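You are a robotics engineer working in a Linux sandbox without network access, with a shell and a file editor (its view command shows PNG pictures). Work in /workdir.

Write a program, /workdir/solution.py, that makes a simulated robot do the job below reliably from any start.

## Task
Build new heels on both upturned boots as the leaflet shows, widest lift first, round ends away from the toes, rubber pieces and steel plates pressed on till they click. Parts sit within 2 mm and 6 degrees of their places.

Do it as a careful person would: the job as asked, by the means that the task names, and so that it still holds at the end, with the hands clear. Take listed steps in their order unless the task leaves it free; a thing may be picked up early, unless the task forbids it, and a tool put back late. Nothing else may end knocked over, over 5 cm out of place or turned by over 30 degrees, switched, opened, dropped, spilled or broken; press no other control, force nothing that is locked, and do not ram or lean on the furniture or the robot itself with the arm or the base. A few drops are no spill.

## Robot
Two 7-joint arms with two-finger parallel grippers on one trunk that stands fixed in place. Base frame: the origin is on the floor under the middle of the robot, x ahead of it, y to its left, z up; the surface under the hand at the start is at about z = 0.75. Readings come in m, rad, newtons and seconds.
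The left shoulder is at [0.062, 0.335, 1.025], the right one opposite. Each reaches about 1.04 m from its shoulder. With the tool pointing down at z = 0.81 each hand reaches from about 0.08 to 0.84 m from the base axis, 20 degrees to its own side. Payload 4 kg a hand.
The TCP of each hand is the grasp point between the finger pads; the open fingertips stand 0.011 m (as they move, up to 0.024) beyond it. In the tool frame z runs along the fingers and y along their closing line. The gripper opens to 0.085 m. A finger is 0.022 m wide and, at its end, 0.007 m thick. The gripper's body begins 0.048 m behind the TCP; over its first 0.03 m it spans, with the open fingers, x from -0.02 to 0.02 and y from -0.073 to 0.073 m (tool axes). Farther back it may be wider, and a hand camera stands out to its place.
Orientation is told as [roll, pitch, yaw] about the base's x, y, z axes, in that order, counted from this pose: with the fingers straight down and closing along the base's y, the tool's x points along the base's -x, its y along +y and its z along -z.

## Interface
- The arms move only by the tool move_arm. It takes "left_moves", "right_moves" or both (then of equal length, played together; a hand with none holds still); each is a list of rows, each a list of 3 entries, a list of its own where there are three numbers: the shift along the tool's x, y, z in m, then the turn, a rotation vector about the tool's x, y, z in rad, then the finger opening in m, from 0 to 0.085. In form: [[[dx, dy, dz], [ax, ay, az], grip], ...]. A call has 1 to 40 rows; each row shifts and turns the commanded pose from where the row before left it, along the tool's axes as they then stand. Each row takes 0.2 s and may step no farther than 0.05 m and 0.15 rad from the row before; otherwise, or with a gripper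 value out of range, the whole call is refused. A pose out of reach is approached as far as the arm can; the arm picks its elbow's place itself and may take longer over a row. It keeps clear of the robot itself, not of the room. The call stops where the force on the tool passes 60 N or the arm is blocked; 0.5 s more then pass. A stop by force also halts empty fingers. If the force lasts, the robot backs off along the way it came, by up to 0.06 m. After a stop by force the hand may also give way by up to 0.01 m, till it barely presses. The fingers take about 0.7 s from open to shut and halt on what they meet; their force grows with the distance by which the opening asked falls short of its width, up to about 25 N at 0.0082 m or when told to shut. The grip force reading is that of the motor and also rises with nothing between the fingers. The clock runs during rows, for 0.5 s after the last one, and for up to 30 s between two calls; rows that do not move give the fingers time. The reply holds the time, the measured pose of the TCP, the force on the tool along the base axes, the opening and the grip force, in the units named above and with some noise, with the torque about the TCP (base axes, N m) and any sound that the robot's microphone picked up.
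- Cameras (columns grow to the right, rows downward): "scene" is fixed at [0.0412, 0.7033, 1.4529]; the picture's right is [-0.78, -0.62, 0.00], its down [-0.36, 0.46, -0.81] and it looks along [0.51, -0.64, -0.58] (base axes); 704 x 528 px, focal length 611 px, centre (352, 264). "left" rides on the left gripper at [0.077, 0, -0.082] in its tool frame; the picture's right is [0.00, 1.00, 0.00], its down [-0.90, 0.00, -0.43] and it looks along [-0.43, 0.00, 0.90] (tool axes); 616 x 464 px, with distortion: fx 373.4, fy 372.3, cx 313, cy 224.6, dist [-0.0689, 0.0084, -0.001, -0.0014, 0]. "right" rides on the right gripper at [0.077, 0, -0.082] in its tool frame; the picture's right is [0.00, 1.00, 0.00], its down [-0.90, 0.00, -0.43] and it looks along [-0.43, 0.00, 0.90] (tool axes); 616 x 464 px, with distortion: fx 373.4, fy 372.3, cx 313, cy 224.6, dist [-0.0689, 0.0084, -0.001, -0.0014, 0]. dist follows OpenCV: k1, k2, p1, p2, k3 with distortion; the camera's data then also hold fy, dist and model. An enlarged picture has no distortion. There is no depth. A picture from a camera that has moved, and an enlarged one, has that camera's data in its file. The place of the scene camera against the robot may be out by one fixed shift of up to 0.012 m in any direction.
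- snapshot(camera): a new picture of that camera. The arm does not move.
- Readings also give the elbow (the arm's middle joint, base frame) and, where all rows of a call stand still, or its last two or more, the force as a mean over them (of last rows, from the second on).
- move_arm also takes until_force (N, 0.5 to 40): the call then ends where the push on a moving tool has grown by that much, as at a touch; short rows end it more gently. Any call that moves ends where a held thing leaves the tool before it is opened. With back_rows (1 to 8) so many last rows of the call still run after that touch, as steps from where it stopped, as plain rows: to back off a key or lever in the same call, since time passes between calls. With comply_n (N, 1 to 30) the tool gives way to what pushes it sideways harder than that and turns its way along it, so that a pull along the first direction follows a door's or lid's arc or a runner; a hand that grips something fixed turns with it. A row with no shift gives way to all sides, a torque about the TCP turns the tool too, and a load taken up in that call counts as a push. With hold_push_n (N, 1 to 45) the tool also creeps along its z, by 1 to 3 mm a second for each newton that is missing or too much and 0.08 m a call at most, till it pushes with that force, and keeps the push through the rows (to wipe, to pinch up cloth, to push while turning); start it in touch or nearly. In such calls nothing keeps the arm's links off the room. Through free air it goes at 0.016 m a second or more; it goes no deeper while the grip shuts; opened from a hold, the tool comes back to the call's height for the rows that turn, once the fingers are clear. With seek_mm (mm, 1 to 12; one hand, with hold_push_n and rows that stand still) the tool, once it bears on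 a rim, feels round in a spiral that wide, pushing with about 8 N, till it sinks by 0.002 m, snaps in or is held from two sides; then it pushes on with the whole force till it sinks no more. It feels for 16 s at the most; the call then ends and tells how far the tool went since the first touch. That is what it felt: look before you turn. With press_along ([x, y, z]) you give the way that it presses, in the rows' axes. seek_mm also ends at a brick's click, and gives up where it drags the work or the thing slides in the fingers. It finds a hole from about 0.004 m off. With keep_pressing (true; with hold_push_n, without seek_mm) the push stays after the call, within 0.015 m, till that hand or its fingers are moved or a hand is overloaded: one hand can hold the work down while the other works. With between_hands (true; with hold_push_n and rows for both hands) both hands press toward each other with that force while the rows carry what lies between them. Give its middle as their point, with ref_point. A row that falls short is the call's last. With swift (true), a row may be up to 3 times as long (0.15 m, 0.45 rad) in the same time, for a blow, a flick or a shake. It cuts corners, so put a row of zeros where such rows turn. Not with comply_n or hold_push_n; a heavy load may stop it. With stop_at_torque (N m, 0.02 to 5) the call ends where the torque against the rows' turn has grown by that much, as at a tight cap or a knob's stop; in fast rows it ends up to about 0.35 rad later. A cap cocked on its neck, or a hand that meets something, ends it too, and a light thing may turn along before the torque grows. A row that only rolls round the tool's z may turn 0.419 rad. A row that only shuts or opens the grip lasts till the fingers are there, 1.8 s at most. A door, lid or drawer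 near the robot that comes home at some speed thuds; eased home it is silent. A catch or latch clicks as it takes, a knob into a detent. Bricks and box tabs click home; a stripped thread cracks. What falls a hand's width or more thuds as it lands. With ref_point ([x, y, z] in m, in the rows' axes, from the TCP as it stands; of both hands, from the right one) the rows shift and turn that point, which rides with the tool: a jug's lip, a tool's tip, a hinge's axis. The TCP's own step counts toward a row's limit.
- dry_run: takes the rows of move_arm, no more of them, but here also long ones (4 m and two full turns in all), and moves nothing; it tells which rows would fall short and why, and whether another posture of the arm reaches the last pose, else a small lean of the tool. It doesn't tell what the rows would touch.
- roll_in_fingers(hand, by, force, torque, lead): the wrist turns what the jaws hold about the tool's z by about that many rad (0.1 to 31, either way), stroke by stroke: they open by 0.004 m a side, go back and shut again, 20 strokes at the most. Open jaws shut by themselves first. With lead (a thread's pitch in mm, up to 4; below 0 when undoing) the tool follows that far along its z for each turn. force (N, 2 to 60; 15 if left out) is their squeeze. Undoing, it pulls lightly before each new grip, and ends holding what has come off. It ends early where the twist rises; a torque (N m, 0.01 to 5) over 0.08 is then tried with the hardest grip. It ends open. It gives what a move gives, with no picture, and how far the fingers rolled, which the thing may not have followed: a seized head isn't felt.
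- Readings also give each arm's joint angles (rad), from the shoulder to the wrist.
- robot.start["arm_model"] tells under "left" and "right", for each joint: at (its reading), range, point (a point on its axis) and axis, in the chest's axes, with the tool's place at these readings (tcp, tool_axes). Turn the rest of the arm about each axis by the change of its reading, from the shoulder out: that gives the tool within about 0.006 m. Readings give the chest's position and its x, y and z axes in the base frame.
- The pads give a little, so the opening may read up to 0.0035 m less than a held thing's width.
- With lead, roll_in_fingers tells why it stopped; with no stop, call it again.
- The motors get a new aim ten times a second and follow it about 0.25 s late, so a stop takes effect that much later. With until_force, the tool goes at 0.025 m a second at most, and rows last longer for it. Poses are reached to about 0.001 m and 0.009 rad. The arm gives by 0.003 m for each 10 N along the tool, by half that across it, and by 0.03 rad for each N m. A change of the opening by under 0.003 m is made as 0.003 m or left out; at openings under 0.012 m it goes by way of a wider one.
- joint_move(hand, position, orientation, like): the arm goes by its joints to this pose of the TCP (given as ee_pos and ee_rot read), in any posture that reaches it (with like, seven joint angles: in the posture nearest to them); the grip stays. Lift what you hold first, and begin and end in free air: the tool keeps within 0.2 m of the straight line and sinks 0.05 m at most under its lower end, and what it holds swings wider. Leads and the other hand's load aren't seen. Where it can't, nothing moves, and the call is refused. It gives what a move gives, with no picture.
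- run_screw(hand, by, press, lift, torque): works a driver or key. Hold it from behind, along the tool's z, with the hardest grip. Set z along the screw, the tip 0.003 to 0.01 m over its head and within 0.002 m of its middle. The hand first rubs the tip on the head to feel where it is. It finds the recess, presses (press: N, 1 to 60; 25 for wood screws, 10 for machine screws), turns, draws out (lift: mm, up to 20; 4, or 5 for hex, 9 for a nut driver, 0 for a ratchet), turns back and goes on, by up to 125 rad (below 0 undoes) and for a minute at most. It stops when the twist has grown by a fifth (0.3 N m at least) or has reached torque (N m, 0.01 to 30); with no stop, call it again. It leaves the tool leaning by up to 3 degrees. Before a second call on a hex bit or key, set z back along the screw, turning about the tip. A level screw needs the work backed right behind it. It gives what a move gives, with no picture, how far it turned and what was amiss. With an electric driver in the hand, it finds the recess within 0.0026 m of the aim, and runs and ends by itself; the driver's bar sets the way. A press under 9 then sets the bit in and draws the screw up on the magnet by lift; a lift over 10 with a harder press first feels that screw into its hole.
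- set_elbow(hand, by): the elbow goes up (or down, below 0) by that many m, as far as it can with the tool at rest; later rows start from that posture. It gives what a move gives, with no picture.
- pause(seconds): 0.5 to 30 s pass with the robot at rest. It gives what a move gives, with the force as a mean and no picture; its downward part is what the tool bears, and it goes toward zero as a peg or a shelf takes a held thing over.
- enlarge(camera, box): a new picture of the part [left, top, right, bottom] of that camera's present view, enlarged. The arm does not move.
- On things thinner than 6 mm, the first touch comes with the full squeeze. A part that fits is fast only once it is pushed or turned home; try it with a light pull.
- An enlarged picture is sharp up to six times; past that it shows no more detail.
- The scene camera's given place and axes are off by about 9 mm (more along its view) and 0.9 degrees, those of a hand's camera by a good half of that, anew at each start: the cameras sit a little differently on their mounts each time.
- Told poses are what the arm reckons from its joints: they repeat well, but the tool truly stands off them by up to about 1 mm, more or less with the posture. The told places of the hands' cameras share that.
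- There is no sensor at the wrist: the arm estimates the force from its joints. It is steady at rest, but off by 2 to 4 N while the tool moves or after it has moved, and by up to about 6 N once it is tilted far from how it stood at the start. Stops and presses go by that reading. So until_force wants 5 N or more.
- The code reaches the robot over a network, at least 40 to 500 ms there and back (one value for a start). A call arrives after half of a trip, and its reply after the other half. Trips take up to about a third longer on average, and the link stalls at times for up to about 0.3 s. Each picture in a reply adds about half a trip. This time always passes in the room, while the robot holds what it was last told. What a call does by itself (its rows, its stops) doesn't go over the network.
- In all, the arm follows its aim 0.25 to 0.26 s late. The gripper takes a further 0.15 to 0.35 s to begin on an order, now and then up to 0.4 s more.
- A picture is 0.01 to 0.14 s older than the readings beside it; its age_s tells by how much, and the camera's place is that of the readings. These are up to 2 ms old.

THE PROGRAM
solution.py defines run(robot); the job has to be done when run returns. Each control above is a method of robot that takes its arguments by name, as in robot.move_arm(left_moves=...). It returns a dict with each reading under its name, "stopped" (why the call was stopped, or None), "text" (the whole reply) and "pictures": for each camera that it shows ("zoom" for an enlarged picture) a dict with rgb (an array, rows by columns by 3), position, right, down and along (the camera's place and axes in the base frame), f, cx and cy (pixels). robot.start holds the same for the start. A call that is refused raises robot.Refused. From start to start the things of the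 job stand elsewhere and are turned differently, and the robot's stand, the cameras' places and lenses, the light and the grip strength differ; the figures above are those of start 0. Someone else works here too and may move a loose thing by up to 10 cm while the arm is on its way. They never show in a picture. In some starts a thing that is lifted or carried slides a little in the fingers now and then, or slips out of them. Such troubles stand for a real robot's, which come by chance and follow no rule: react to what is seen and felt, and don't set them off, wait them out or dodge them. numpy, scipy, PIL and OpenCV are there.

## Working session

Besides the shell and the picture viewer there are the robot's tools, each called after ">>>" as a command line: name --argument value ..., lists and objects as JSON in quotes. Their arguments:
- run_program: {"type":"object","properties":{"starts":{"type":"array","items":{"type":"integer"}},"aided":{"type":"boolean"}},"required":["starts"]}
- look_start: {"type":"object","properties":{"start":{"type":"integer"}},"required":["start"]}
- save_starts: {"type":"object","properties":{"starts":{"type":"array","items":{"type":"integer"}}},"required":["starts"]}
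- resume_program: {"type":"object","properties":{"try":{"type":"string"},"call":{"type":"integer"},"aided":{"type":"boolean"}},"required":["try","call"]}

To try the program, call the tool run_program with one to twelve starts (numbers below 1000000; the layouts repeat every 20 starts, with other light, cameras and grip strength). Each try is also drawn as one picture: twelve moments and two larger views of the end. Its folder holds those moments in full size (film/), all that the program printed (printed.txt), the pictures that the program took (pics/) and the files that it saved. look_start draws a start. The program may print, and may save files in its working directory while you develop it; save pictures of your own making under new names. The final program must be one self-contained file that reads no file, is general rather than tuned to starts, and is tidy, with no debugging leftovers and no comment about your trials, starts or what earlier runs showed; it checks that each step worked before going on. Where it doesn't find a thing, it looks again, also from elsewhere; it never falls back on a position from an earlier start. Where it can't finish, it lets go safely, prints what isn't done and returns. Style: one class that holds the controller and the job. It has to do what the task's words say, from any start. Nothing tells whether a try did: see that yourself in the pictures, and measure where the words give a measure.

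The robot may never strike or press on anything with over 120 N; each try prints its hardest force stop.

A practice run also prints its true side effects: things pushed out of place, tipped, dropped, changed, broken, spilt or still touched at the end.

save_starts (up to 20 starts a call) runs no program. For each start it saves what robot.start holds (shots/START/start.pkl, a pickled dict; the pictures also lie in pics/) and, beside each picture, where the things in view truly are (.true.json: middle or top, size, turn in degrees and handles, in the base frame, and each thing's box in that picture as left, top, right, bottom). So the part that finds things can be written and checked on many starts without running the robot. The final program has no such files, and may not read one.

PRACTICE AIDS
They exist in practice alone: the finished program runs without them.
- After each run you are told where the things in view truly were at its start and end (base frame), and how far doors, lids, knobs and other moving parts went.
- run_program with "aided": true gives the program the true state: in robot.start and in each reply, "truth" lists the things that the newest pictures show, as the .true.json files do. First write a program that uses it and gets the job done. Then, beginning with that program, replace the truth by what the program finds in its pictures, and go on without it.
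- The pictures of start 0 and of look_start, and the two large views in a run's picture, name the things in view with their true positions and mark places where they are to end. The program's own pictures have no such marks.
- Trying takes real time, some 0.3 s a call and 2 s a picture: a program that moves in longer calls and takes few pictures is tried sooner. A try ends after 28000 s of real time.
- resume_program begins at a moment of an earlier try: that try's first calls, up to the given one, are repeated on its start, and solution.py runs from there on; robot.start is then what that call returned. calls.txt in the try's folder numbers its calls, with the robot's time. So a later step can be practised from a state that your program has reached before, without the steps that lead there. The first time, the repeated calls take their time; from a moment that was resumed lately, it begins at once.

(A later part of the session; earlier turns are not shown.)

>>> run_program --starts '[5001,5002,5003,5104,5105,5108,5109,5110]' --aided true

```text
start 5001: the program ran to its end; ended at 1221 s after 785 calls; force stops 0; side effects: none; picture: runs/019_start5001/film.png
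truly, at the start (base frame, m): wide heel lift middle [0.448, 0.2, 0.772], turned -84.0 degrees; medium heel lift middle [0.449, 0.295, 0.772], turned -90.0 degrees; narrow heel lift middle [0.55, 0.2, 0.772], turned -96.0 degrees; wide heel lift middle [0.448, -0.17, 0.772], turned -96.0 degrees; medium heel lift middle [0.449, -0.265, 0.772], turned -90.0 degrees; narrow heel lift middle [0.549, -0.17, 0.772], turned -84.0 degrees; rubber top piece middle [0.55, 0.295, 0.773], turned -90.0 degrees; steel heel plate middle [0.646, 0.247, 0.768], turned -90.0 degrees; rubber top piece middle [0.55, -0.265, 0.773], turned -90.0 degrees; steel heel plate middle [0.646, -0.217, 0.768], turned -90.0 degrees; boot last stand middle [0.662, 0.015, 0.853], turned -90.0 degrees; heeling board middle [0.595, 0.015, 0.759], turned -90.0 degrees
truly, at the end (base frame, m): wide heel lift middle [0.569, 0.077, 0.926], turned -91.0 degrees; medium heel lift middle [0.57, 0.077, 0.932], turned -91.0 degrees; narrow heel lift middle [0.57, 0.076, 0.938], turned -90.0 degrees; wide heel lift middle [0.569, -0.047, 0.926], turned 90.0 degrees; medium heel lift middle [0.57, -0.047, 0.932], turned -90.0 degrees; narrow heel lift middle [0.57, -0.047, 0.938], turned -90.0 degrees; rubber top piece middle [0.57, 0.077, 0.945], turned -90.0 degrees; steel heel plate middle [0.465, 0.242, 0.763], turned -93.0 degrees; rubber top piece middle [0.57, -0.047, 0.945], turned -89.0 degrees; steel heel plate middle [0.551, -0.047, 0.949], turned -89.0 degrees; yellow duster middle [0.499, 0.479, 0.767], its own corners [[0.406, 0.513, 0.751], [0.409, 0.43, 0.759], [0.59, 0.477, 0.751], [0.509, 0.584, 0.751]], 28% lying open; beige rag middle [0.542, -0.469, 0.767], its own corners [[0.553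, -0.475, 0.753], [0.625, -0.516, 0.753], [0.474, -0.572, 0.757], [0.47, -0.429, 0.753]], 38% lying open; black-bristled shoe brush middle [0.681, -0.431, 0.768], turned -108.0 degrees; black polish lid middle [0.71, 0.41, 0.764], turned -80.0 degrees; black polish tin middle [0.71, 0.41, 0.758], turned -80.0 degrees; boot last stand middle [0.662, 0.015, 0.853], turned -90.0 degrees
Trying again: dropped.
Trying again: the left wide lift lies badly in the fingers.
Trying again: dropped.
Trying again: the right wide lift lies badly in the fingers.
Trying again: dropped.
Trying again: dropped.
Trying again: dropped.
Trying again: something is in the way of the fingers at the left steel plate.
Trying again: the left hand did not reach its aim.
Trying again: the left hand did not reach its aim.
Trying again: the left hand did not reach its aim.
Trying again: the left hand did not reach its aim.
Trying again: the left hand did not reach its aim.
Trying again: the left hand did not reach its aim.
Trying again: the left hand did not reach its aim.
Trying again: the left hand did not reach its aim.
Trying again: the left hand did not reach its aim.
Trying again: the left hand did not reach its aim.
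Trying again: the left hand did not reach its aim.
Trying again: the left hand did not reach its aim.
Trying again: the left hand did not reach its aim.
Trying again: the left hand did not reach its aim.
Trying again: the left hand did not reach its aim.
Trying again: the left hand did not reach its aim.
Trying again: the left hand did not reach its aim.
Trying again: the left hand did not reach its aim.
Trying again: dropped.
Stopped: a piece could not be fitted.
Not done on the left boot: steel plate

start 5002: the program ran to its end; ended at 2812 s after 1558 calls; force stops 0; side effects: boot left was pushed out of place; picture: runs/019_start5002/film.png
truly, at the start (base frame, m): wide heel lift middle [0.348, 0.3, 0.772], turned -84.0 degrees; medium heel lift middle [0.349, 0.395, 0.772], turned -90.0 degrees; narrow heel lift middle [0.45, 0.3, 0.772], turned -96.0 degrees; wide heel lift middle [0.348, -0.07, 0.772], turned -96.0 degrees; medium heel lift middle [0.349, -0.165, 0.772], turned -90.0 degrees; narrow heel lift middle [0.449, -0.07, 0.772], turned -84.0 degrees; rubber top piece middle [0.45, 0.395, 0.773], turned -90.0 degrees; steel heel plate middle [0.546, 0.347, 0.768], turned -90.0 degrees; rubber top piece middle [0.45, -0.165, 0.773], turned -90.0 degrees; steel heel plate middle [0.546, -0.117, 0.768], turned -90.0 degrees; boot last stand middle [0.562, 0.115, 0.853], turned -90.0 degrees; yellow duster middle [0.399, 0.579, 0.767], its own corners [[0.306, 0.613, 0.751], [0.309, 0.53, 0.759], [0.49, 0.577, 0.751], [0.409, 0.684, 0.751]], 28% lying open; black polish lid middle [0.61, 0.51, 0.764], turned -80.0 degrees; heeling board middle [0.495, 0.115, 0.759], turned -90.0 degrees; black polish tin middle [0.61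, 0.51, 0.758], turned -80.0 degrees; canvas white lid middle [0.6, 0.61, 0.764], turned -105.0 degrees
truly, at the end (base frame, m): wide heel lift middle [0.469, 0.177, 0.926], turned -90.0 degrees; narrow heel lift middle [0.47, 0.177, 0.938], turned 90.0 degrees; wide heel lift middle [0.468, 0.054, 0.926], turned -90.0 degrees; medium heel lift middle [0.469, 0.053, 0.932], turned -90.0 degrees; narrow heel lift middle [0.47, 0.053, 0.938], turned -90.0 degrees; rubber top piece middle [0.47, 0.177, 0.945], turned -89.0 degrees; steel heel plate middle [0.451, 0.177, 0.949], turned -90.0 degrees; rubber top piece middle [0.451, -0.165, 0.773], turned 44.0 degrees; steel heel plate middle [0.547, -0.117, 0.768], turned -90.0 degrees; yellow duster middle [0.399, 0.579, 0.767], its own corners [[0.306, 0.613, 0.751], [0.309, 0.53, 0.759], [0.49, 0.577, 0.751], [0.409, 0.684, 0.751]], 28% lying open; beige rag middle [0.442, -0.369, 0.767], its own corners [[0.453, -0.375, 0.753], [0.525, -0.416, 0.753], [0.374, -0.472, 0.757], [0.37, -0.328, 0.754]], 38% lying open; black-bristled shoe brush middle [0.581, -0.331, 0.768], turned -108.0 degrees; black polish lid middle [0.61, 0.51, 0.764], turned -80.0 degrees; boot last stand middle [0.562, 0.115, 0.853], turned -90.0 degrees; canvas white lid middle [0.6, 0.61, 0.764], turned -105.0 degrees; heeling board middle [0.495, 0.115, 0.759], turned -90.0 degrees
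Trying again: dropped.
Trying again: the left medium lift lies badly in the fingers.
Trying again: dropped.
Trying again: the right medium lift lies badly in the fingers.
Trying again: dropped.
Trying again: the left narrow lift lies badly in the fingers.
Trying again: dropped.
Trying again: dropped.
Trying again: dropped.
Trying again: the right hand did not reach its aim.
Trying again: the right hand did not reach its aim.
Trying again: the right hand did not reach its aim.
Trying again: the right hand did not reach its aim.
Trying again: the right hand did not reach its aim.
Trying again: the right hand did not reach its aim.
Trying again: the right hand did not reach its aim.
Trying again: the right hand did not reach its aim.
Trying again: the right hand did not reach its aim.
Trying again: the right hand did not reach its aim.
Trying again: the right hand did not reach its aim.
Trying again: the right hand did not reach its aim.
Trying again: the right hand did not reach its aim.
Trying again: the right hand did not reach its aim.
Trying again: the right hand did not reach its aim.
Trying again: the right hand did not reach its aim.
Trying again: the right hand did not reach its aim.
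Trying again: the right hand did not reach its aim.
Trying again: dropped.
Stopped: a piece could not be fitted.
Not done on the right boot: rubber piece, steel plate

start 5003: the program ran to its end; ended at 1360 s after 801 calls; force stops 0; side effects: none; picture: runs/019_start5003/film.png
truly, at the start (base frame, m): wide heel lift middle [0.448, 0.15, 0.772], turned -84.0 degrees; medium heel lift middle [0.449, 0.245, 0.772], turned -90.0 degrees; narrow heel lift middle [0.55, 0.15, 0.772], turned -96.0 degrees; wide heel lift middle [0.448, -0.22, 0.772], turned -96.0 degrees; medium heel lift middle [0.449, -0.315, 0.772], turned -90.0 degrees; narrow heel lift middle [0.549, -0.22, 0.772], turned -84.0 degrees; rubber top piece middle [0.55, 0.245, 0.773], turned -90.0 degrees; steel heel plate middle [0.646, 0.197, 0.768], turned -90.0 degrees; rubber top piece middle [0.55, -0.315, 0.773], turned -90.0 degrees; steel heel plate middle [0.646, -0.267, 0.768], turned -90.0 degrees
truly, at the end (base frame, m): wide heel lift middle [0.569, 0.027, 0.926], turned -90.0 degrees; wide heel lift middle [0.569, -0.097, 0.926], turned -90.0 degrees; medium heel lift middle [0.57, -0.097, 0.932], turned -90.0 degrees; narrow heel lift middle [0.57, -0.097, 0.938], turned -90.0 degrees; rubber top piece middle [0.57, 0.027, 0.945], turned -90.0 degrees; steel heel plate middle [0.551, 0.027, 0.949], turned -91.0 degrees; rubber top piece middle [0.57, -0.097, 0.945], turned -90.0 degrees; steel heel plate middle [0.551, -0.097, 0.949], turned -90.0 degrees; yellow duster middle [0.498, 0.429, 0.767], its own corners [[0.406, 0.463, 0.751], [0.409, 0.38, 0.759], [0.59, 0.427, 0.751], [0.509, 0.534, 0.751]], 28% lying open; beige rag middle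 [0.542, -0.519, 0.767], its own corners [[0.553, -0.525, 0.753], [0.625, -0.566, 0.753], [0.474, -0.622, 0.757], [0.47, -0.479, 0.753]], 38% lying open; black-bristled shoe brush middle [0.681, -0.481, 0.768], turned -108.0 degrees; black polish lid middle [0.71, 0.36, 0.764], turned -80.0 degrees; boot last stand middle [0.662, -0.035, 0.853], turned -90.0 degrees; heeling board middle [0.595, -0.035, 0.759], turned -90.0 degrees; brown polish lid middle [0.8, 0.42, 0.764], turned -60.0 degrees; brass wire brush middle [0.672, -0.651, 0.76], turned -83.0 degrees
Trying again: dropped.
Trying again: the left wide lift lies badly in the fingers.
Trying again: dropped.
Trying again: the left medium lift lies badly in the fingers.
Trying again: dropped.
Trying again: dropped.
Trying again: dropped.
Trying again: dropped.
Both heels are built.

start 5104: the program ran to its end; ended at 1208 s after 817 calls; force stops 0; side effects: none; picture: runs/019_start5104/film.png
truly, at the start (base frame, m): wide heel lift middle [0.348, 0.25, 0.772], turned -84.0 degrees; medium heel lift middle [0.349, 0.345, 0.772], turned -90.0 degrees; narrow heel lift middle [0.45, 0.25, 0.772], turned -96.0 degrees; wide heel lift middle [0.348, -0.12, 0.772], turned -96.0 degrees; medium heel lift middle [0.349, -0.215, 0.772], turned -90.0 degrees; narrow heel lift middle [0.449, -0.12, 0.772], turned -84.0 degrees; rubber top piece middle [0.45, 0.345, 0.773], turned -90.0 degrees; steel heel plate middle [0.546, 0.297, 0.768], turned -90.0 degrees; rubber top piece middle [0.45, -0.215, 0.773], turned -90.0 degrees; steel heel plate middle [0.546, -0.167, 0.768], turned -90.0 degrees; boot last stand middle [0.562, 0.065, 0.853], turned -90.0 degrees; heeling board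 middle [0.495, 0.065, 0.759], turned -90.0 degrees
truly, at the end (base frame, m): wide heel lift middle [0.468, 0.127, 0.926], turned -90.0 degrees; medium heel lift middle [0.469, 0.127, 0.932], turned -90.0 degrees; narrow heel lift middle [0.47, 0.127, 0.938], turned -90.0 degrees; wide heel lift middle [0.469, 0.003, 0.926], turned -90.0 degrees; medium heel lift middle [0.469, 0.003, 0.932], turned -90.0 degrees; narrow heel lift middle [0.47, 0.003, 0.938], turned -90.0 degrees; rubber top piece middle [0.47, 0.127, 0.945], turned -90.0 degrees; steel heel plate middle [0.451, 0.127, 0.949], turned -90.0 degrees; rubber top piece middle [0.47, 0.003, 0.945], turned -90.0 degrees; steel heel plate middle [0.451, 0.003, 0.949], turned -90.0 degrees; yellow duster middle [0.399, 0.529, 0.767], its own corners [[0.306, 0.563, 0.751], [0.309, 0.48, 0.759], [0.49, 0.527, 0.751], [0.409, 0.634, 0.751]], 28% lying open; beige rag middle [0.442, -0.419, 0.767], its own corners [[0.453, -0.425, 0.753], [0.525, -0.466, 0.753], [0.374, -0.522, 0.757], [0.37, -0.379, 0.753]], 38% lying open; black-bristled shoe brush middle [0.581, -0.381, 0.768], turned -108.0 degrees; black polish lid middle [0.61, 0.46, 0.764], turned -80.0 degrees; black polish tin middle [0.61, 0.46, 0.758], turned -80.0 degrees; boot last stand middle [0.562, 0.065, 0.853], turned -90.0 degrees
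Trying again: dropped.
Trying again: dropped.
Trying again: a piece slipped out of the fingers.
Trying again: dropped.
Trying again: a piece slipped out of the fingers.
Trying again: the fingers did not close well on the left steel plate.
Trying again: a piece slipped out of the fingers.
Trying again: a piece slipped out of the fingers.
Trying again: a piece slipped out of the fingers.
Trying again: dropped.
Both heels are built.

start 5105: the program ran to its end; ended at 1185 s after 731 calls; force stops 0; side effects: none; picture: runs/019_start5105/film.png
truly, at the start (base frame, m): wide heel lift middle [0.448, 0.2, 0.772], turned -84.0 degrees; medium heel lift middle [0.449, 0.295, 0.772], turned -90.0 degrees; narrow heel lift middle [0.55, 0.2, 0.772], turned -96.0 degrees; wide heel lift middle [0.448, -0.17, 0.772], turned -96.0 degrees; medium heel lift middle [0.449, -0.265, 0.772], turned -90.0 degrees; narrow heel lift middle [0.549, -0.17, 0.772], turned -84.0 degrees; rubber top piece middle [0.55, 0.295, 0.773], turned -90.0 degrees; steel heel plate middle [0.646, 0.247, 0.768], turned -90.0 degrees; rubber top piece middle [0.55, -0.265, 0.773], turned -90.0 degrees; steel heel plate middle [0.646, -0.217, 0.768], turned -90.0 degrees; boot last stand middle [0.662, 0.015, 0.853], turned -90.0 degrees; heeling board middle [0.595, 0.015, 0.759], turned -90.0 degrees
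truly, at the end (base frame, m): wide heel lift middle [0.568, 0.076, 0.926], turned -90.0 degrees; medium heel lift middle [0.57, 0.077, 0.932], turned -90.0 degrees; narrow heel lift middle [0.57, 0.077, 0.938], turned -90.0 degrees; wide heel lift middle [0.569, -0.047, 0.926], turned 90.0 degrees; medium heel lift middle [0.57, -0.047, 0.932], turned -90.0 degrees; narrow heel lift middle [0.57, -0.047, 0.938], turned -90.0 degrees; rubber top piece middle [0.57, 0.077, 0.945], turned -90.0 degrees; steel heel plate middle [0.551, 0.077, 0.949], turned -90.0 degrees; rubber top piece middle [0.57, -0.047, 0.945], turned -89.0 degrees; steel heel plate middle [0.551, -0.047, 0.949], turned -89.0 degrees; yellow duster middle [0.499, 0.479, 0.767], its own corners [[0.406, 0.513, 0.751], [0.409, 0.43, 0.759], [0.59, 0.477, 0.751], [0.509, 0.584, 0.751]], 28% lying open; beige rag middle [0.542, -0.469, 0.767], its own corners [[0.553, -0.475, 0.753], [0.625, -0.516, 0.753], [0.474, -0.572, 0.757], [0.47, -0.429, 0.753]], 38% lying open; black-bristled shoe brush middle [0.681, -0.431, 0.768], turned -108.0 degrees; black polish lid middle [0.71, 0.41, 0.764], turned -80.0 degrees; black polish tin middle [0.71, 0.41, 0.758], turned -80.0 degrees; boot last stand middle [0.662, 0.015, 0.853], turned -90.0 degrees
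Trying again: dropped.
Trying again: dropped.
Trying again: dropped.
Trying again: the right rubber piece lies badly in the fingers.
Trying again: dropped.
Trying again: dropped.
Both heels are built.

start 5108: the program ran to its end; ended at 1255 s after 842 calls; force stops 0; side effects: none; picture: runs/019_start5108/film.png
truly, at the start (base frame, m): wide heel lift middle [0.448, 0.2, 0.772], turned -84.0 degrees; medium heel lift middle [0.449, 0.295, 0.772], turned -90.0 degrees; narrow heel lift middle [0.55, 0.2, 0.772], turned -96.0 degrees; wide heel lift middle [0.448, -0.17, 0.772], turned -96.0 degrees; medium heel lift middle [0.449, -0.265, 0.772], turned -90.0 degrees; narrow heel lift middle [0.55, -0.17, 0.772], turned -84.0 degrees; rubber top piece middle [0.55, 0.295, 0.773], turned -90.0 degrees; steel heel plate middle [0.646, 0.247, 0.768], turned -90.0 degrees; rubber top piece middle [0.55, -0.265, 0.773], turned -90.0 degrees; steel heel plate middle [0.646, -0.217, 0.768], turned -90.0 degrees; boot last stand middle [0.662, 0.015, 0.853], turned -90.0 degrees; heeling board middle [0.595, 0.015, 0.759], turned -90.0 degrees; yellow duster middle [0.498, 0.479, 0.767], its own corners [[0.406, 0.513, 0.751], [0.408, 0.43, 0.759], [0.59, 0.477, 0.751], [0.509, 0.585, 0.751]], 28% lying open
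truly, at the end (base frame, m): wide heel lift middle [0.569, 0.077, 0.926], turned -90.0 degrees; medium heel lift middle [0.569, 0.077, 0.932], turned -90.0 degrees; narrow heel lift middle [0.57, 0.077, 0.938], turned -90.0 degrees; wide heel lift middle [0.569, -0.047, 0.926], turned -90.0 degrees; medium heel lift middle [0.569, -0.047, 0.932], turned -90.0 degrees; narrow heel lift middle [0.57, -0.047, 0.938], turned -90.0 degrees; rubber top piece middle [0.57, 0.077, 0.945], turned -90.0 degrees; steel heel plate middle [0.551, 0.077, 0.949], turned -90.0 degrees; rubber top piece middle [0.57, -0.047, 0.945], turned -91.0 degrees; steel heel plate middle [0.551, -0.047, 0.949], turned -91.0 degrees; yellow duster middle [0.498, 0.479, 0.767], its own corners [[0.406, 0.513, 0.751], [0.408, 0.43, 0.759], [0.59, 0.477, 0.751], [0.509, 0.585, 0.751]], 28% lying open; beige rag middle [0.542, -0.469, 0.767], its own corners [[0.553, -0.475, 0.753], [0.625, -0.516, 0.753], [0.475, -0.571, 0.757], [0.47, -0.429, 0.753]], 38% lying open; black polish lid middle [0.71, 0.41, 0.764], turned -80.0 degrees; black-bristled shoe brush middle [0.681, -0.43, 0.768], turned -108.0 degrees; black polish tin middle [0.71, 0.41, 0.758], turned -80.0 degrees; boot last stand middle [0.662, 0.015, 0.853], turned -90.0 degrees
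Trying again: dropped.
Trying again: the left wide lift lies badly in the fingers.
Trying again: dropped.
Trying again: the left medium lift lies badly in the fingers.
Trying again: dropped.
Trying again: dropped.
Trying again: dropped.
Trying again: dropped.
Trying again: something is in the way of the fingers at the left steel plate.
Trying again: a piece slipped out of the fingers.
Trying again: dropped.
Both heels are built.

start 5109: the program ran to its end; ended at 1481 s after 947 calls; force stops 0; side effects: hl plate0 is still touched; picture: runs/019_start5109/film.png
truly, at the start (base frame, m): wide heel lift middle [0.398, 0.3, 0.772], turned -84.0 degrees; medium heel lift middle [0.399, 0.395, 0.772], turned -90.0 degrees; narrow heel lift middle [0.5, 0.3, 0.772], turned -96.0 degrees; wide heel lift middle [0.398, -0.07, 0.772], turned -96.0 degrees; medium heel lift middle [0.399, -0.165, 0.772], turned -90.0 degrees; narrow heel lift middle [0.499, -0.07, 0.772], turned -84.0 degrees; rubber top piece middle [0.5, 0.395, 0.773], turned -90.0 degrees; steel heel plate middle [0.596, 0.347, 0.768], turned -90.0 degrees; rubber top piece middle [0.5, -0.165, 0.773], turned -90.0 degrees; steel heel plate middle [0.596, -0.117, 0.768], turned -90.0 degrees; boot last stand middle [0.612, 0.115, 0.853], turned -90.0 degrees; yellow duster middle [0.449, 0.579, 0.767], its own corners [[0.356, 0.613, 0.751], [0.359, 0.53, 0.759], [0.54, 0.577, 0.751], [0.459, 0.684, 0.751]], 28% lying open
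truly, at the end (base frame, m): wide heel lift middle [0.519, 0.177, 0.926], turned -90.0 degrees; medium heel lift middle [0.519, 0.177, 0.932], turned -90.0 degrees; narrow heel lift middle [0.52, 0.177, 0.938], turned -90.0 degrees; wide heel lift middle [0.518, 0.053, 0.926], turned -90.0 degrees; medium heel lift middle [0.519, 0.053, 0.932], turned -90.0 degrees; narrow heel lift middle [0.52, 0.053, 0.938], turned -91.0 degrees; rubber top piece middle [0.52, 0.177, 0.945], turned -91.0 degrees; steel heel plate middle [0.413, 0.417, 1.023], turned 89.0 degrees; rubber top piece middle [0.52, 0.053, 0.945], turned -90.0 degrees; steel heel plate middle [0.501, 0.053, 0.949], turned -90.0 degrees; yellow duster middle [0.449, 0.579, 0.766], its own corners [[0.355, 0.613, 0.751], [0.358, 0.53, 0.759], [0.54, 0.576, 0.751], [0.459, 0.684, 0.751]], 29% lying open; beige rag middle [0.492, -0.369, 0.767], its own corners [[0.503, -0.375, 0.753], [0.575, -0.416, 0.753], [0.424, -0.472, 0.757], [0.42, -0.329, 0.753]], 38% lying open; black-bristled shoe brush middle [0.631, -0.331, 0.768], turned -108.0 degrees; black polish lid middle [0.66, 0.51, 0.764], turned -80.0 degrees; black polish tin middle [0.66, 0.51, 0.758], turned -80.0 degrees; boot last stand middle [0.612, 0.115, 0.853], turned -90.0 degrees
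Trying again: dropped.
Trying again: the left wide lift lies badly in the fingers.
Trying again: dropped.
Trying again: the right wide lift lies badly in the fingers.
Trying again: dropped.
Trying again: the right medium lift lies badly in the fingers.
Trying again: dropped.
Trying again: dropped.
Trying again: dropped.
Trying again: the fingers did not close well on the left steel plate.
The left steel plate is nowhere to be seen.
Trying again: dropped.
Stopped: a piece could not be fitted.
Not done on the left boot: steel plate

start 5110: the program ran to its end; ended at 1629 s after 906 calls; force stops 0; side effects: none; picture: runs/019_start5110/film.png
truly, at the start (base frame, m): wide heel lift middle [0.348, 0.3, 0.772], turned -84.0 degrees; medium heel lift middle [0.349, 0.395, 0.772], turned -90.0 degrees; narrow heel lift middle [0.45, 0.3, 0.772], turned -96.0 degrees; wide heel lift middle [0.348, -0.07, 0.772], turned -96.0 degrees; medium heel lift middle [0.349, -0.165, 0.772], turned -90.0 degrees; narrow heel lift middle [0.449, -0.07, 0.772], turned -84.0 degrees; rubber top piece middle [0.45, 0.395, 0.773], turned -90.0 degrees; steel heel plate middle [0.546, 0.347, 0.768], turned -90.0 degrees; rubber top piece middle [0.45, -0.165, 0.773], turned -90.0 degrees; steel heel plate middle [0.546, -0.117, 0.768], turned -90.0 degrees; boot last stand middle [0.562, 0.115, 0.853], turned -90.0 degrees; heeling board middle [0.495, 0.115, 0.759], turned -90.0 degrees; yellow duster middle [0.399, 0.579, 0.767], its own corners [[0.306, 0.613, 0.751], [0.309, 0.53, 0.759], [0.49, 0.577, 0.751], [0.409, 0.684, 0.751]], 28% lying open; black polish lid middle [0.61, 0.51, 0.764], turned -80.0 degrees; canvas white lid middle [0.6, 0.61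, 0.764], turned -105.0 degrees; canvas white tin middle [0.6, 0.61, 0.758], turned -105.0 degrees
truly, at the end (base frame, m): wide heel lift middle [0.469, 0.177, 0.926], turned -90.0 degrees; narrow heel lift middle [0.47, 0.177, 0.938], turned -90.0 degrees; wide heel lift middle [0.469, 0.053, 0.926], turned -90.0 degrees; medium heel lift middle [0.469, 0.053, 0.932], turned -90.0 degrees; narrow heel lift middle [0.453, -0.069, 0.772], turned 142.0 degrees; rubber top piece middle [0.47, 0.177, 0.945], turned -90.0 degrees; steel heel plate middle [0.451, 0.177, 0.949], turned -90.0 degrees; rubber top piece middle [0.45, -0.165, 0.773], turned -90.0 degrees; steel heel plate middle [0.546, -0.117, 0.768], turned -90.0 degrees; yellow duster middle [0.399, 0.579, 0.767], its own corners [[0.306, 0.613, 0.751], [0.309, 0.53, 0.759], [0.49, 0.577, 0.751], [0.409, 0.684, 0.751]], 28% lying open; beige rag middle [0.442, -0.369, 0.767], its own corners [[0.453, -0.375, 0.753], [0.525, -0.416, 0.753], [0.374, -0.472, 0.757], [0.37, -0.329, 0.753]], 38% lying open; black-bristled shoe brush middle [0.581, -0.331, 0.768], turned -108.0 degrees; black polish lid middle [0.61, 0.51, 0.764], turned -80.0 degrees; boot last stand middle [0.562, 0.115, 0.853], turned -90.0 degrees; canvas white lid middle [0.6, 0.61, 0.764], turned -105.0 degrees; heeling board middle [0.495, 0.115, 0.759], turned -90.0 degrees
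Trying again: dropped.
Trying again: dropped.
Trying again: the right narrow lift had to be pushed into the open.
Trying again: the right narrow lift had to be pushed into the open.
Trying again: the right narrow lift lies badly in the fingers.
Trying again: the right narrow lift lies badly in the fingers.
Trying again: the right narrow lift lies badly in the fingers.
Trying again: the right narrow lift lies badly in the fingers.
Trying again: the right narrow lift lies badly in the fingers.
Trying again: a piece slipped out of the fingers.
Trying again: the right narrow lift lies badly in the fingers.
Trying again: the right narrow lift lies badly in the fingers.
Trying again: the right narrow lift lies badly in the fingers.
Trying again: the right narrow lift lies badly in the fingers.
Trying again: the right narrow lift lies badly in the fingers.
Trying again: the right narrow lift lies badly in the fingers.
Trying again: the right narrow lift lies badly in the fingers.
Trying again: the right narrow lift lies badly in the fingers.
Trying again: the right narrow lift lies badly in the fingers.
Trying again: the right narrow lift lies badly in the fingers.
Trying again: the right narrow lift lies badly in the fingers.
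Trying again: dropped.
Trying again: dropped.
Searching on: the left hand did not reach its aim.
Searching on: the left hand did not reach its aim.
Searching on: the left hand did not reach its aim.
Searching on: the left hand did not reach its aim.
Searching on: the left hand did not reach its aim.
Trying again: the left steel plate had to be pushed into the open.
Stopped: a piece could not be fitted.
Not done on the right boot: narrow lift, rubber piece, steel plate
```

```bash
cd /workdir && ls -la && wc -l core.py final_v1.py && cat nt.sh mk.sh final.py
```

```text
total 636
drwxr-xr-x  9 agent agent  4096 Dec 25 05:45 .
drwxr-xr-x 22 root  root   4096 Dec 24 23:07 ..
drwx------  3 agent agent  4096 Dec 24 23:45 .config
drwxr-xr-x  2 agent agent  4096 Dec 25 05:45 __pycache__
-rw-r--r--  1 agent agent  1579 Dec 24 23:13 base.py
-rw-r--r--  1 agent agent   272 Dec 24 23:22 c0.npy
-rw-r--r--  1 agent agent  1112 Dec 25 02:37 cmp.py
-rw-r--r--  1 agent agent 69739 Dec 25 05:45 core.py
-rw-r--r--  1 agent agent 32773 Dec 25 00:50 core_v1.py
-rw-r--r--  1 agent agent 49615 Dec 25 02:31 core_v2.py
-rw-r--r--  1 agent agent 54756 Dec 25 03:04 core_v3.py
-rw-r--r--  1 agent agent 55267 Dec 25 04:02 core_v4.py
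-rw-r--r--  1 agent agent 65479 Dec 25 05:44 core_v5.py
-rw-r--r--  1 agent agent  1270 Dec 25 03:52 crops.py
-rw-r--r--  1 agent agent  1975 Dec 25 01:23 devtail.py
-rw-r--r--  1 agent agent   415 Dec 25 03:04 final.py
-rw-r--r--  1 agent agent 53434 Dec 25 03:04 final_v1.py
-rw-r--r--  1 agent agent   218 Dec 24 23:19 ld.py
-rw-r--r--  1 agent agent  1260 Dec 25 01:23 lg.py
-rw-r--r--  1 agent agent  2698 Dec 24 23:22 m0.py
-rw-r--r--  1 agent agent  2482 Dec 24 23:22 m1.py
-rw-r--r--  1 agent agent   956 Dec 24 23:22 m2.py
-rw-r--r--  1 agent agent  1228 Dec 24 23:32 m3.py
-rwxr-xr-x  1 agent agent   100 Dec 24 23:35 mk.sh
-rw-r--r--  1 agent agent   738 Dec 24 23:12 mont.py
-rwxr-xr-x  1 agent agent   171 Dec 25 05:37 nt.sh
drwxr-xr-x  2 agent agent  4096 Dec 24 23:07 pics
-rw-r--r--  1 agent agent   654 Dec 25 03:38 pm.py
-rw-r--r--  1 agent agent   138 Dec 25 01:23 replay.py
-rw-r--r--  1 agent agent  1733 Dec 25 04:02 rp.py
drwxr-xr-x 74 agent agent  4096 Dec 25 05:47 runs
-rw-r--r--  1 agent agent   734 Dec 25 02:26 sh.py
drwxr-xr-x 22 agent agent  4096 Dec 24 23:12 shots
-rw-r--r--  1 agent agent 74688 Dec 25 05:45 solution.py
-rw-r--r--  1 agent agent  1128 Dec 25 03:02 st.py
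drwxr-xr-x  3 agent agent  4096 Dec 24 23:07 start0
-rw-r--r--  1 agent agent   697 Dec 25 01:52 t.py
-rw-r--r--  1 agent agent  1525 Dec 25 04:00 t_face.py
-rw-r--r--  1 agent agent   899 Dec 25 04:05 t_find.py
-rw-r--r--  1 agent agent   655 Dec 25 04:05 t_patch.py
-rw-r--r--  1 agent agent  1038 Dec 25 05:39 t_rest.py
-rw-r--r--  1 agent agent  2091 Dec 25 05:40 t_rest2.py
-rw-r--r--  1 agent agent   864 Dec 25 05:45 t_rest3.py
-rw-r--r--  1 agent agent  1559 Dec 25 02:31 t_scan.py
-rw-r--r--  1 agent agent  1254 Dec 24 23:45 t_survey.py
-rw-r--r--  1 agent agent  1006 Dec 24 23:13 tr.py
drwxr-xr-x  2 agent agent  4096 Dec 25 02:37 v
-rw-r--r--  1 agent agent   569 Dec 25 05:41 x.py
-rw-r--r--  1 agent agent  2645 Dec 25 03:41 x_drop.py
-rw-r--r--  1 agent agent  2974 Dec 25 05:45 x_drop2.py
  1267 core.py
  1001 final_v1.py
  2268 total
#!/bin/bash
# nt.sh RUN START 'from' 'to'
grep -E '^#' /workdir/runs/$1_start$2/notes.txt | grep -v checkpoint | awk "/===== $3/,/===== end ${4:-$3}/" | cut -c1-${W:-190}
#!/bin/bash
cd /workdir; cat core.py devtail.py $1 > solution.py; python3 -m py_compile solution.py
import re
s=open('/workdir/core.py').read()
s=s.replace('''    def note(self, *things):
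        pass

''','')
s=''.join(l for l in s.splitlines(True) if not l.strip().startswith('self.note('))
assert 'note' not in s
open('/workdir/solution.py','w').write(s)
compile(s,'solution.py','exec')
for i,l in enumerate(s.splitlines(),1):
    if len(l)>120: print(i,len(l),l.strip()[:60])
print(len(s.splitlines()),'lines')
```

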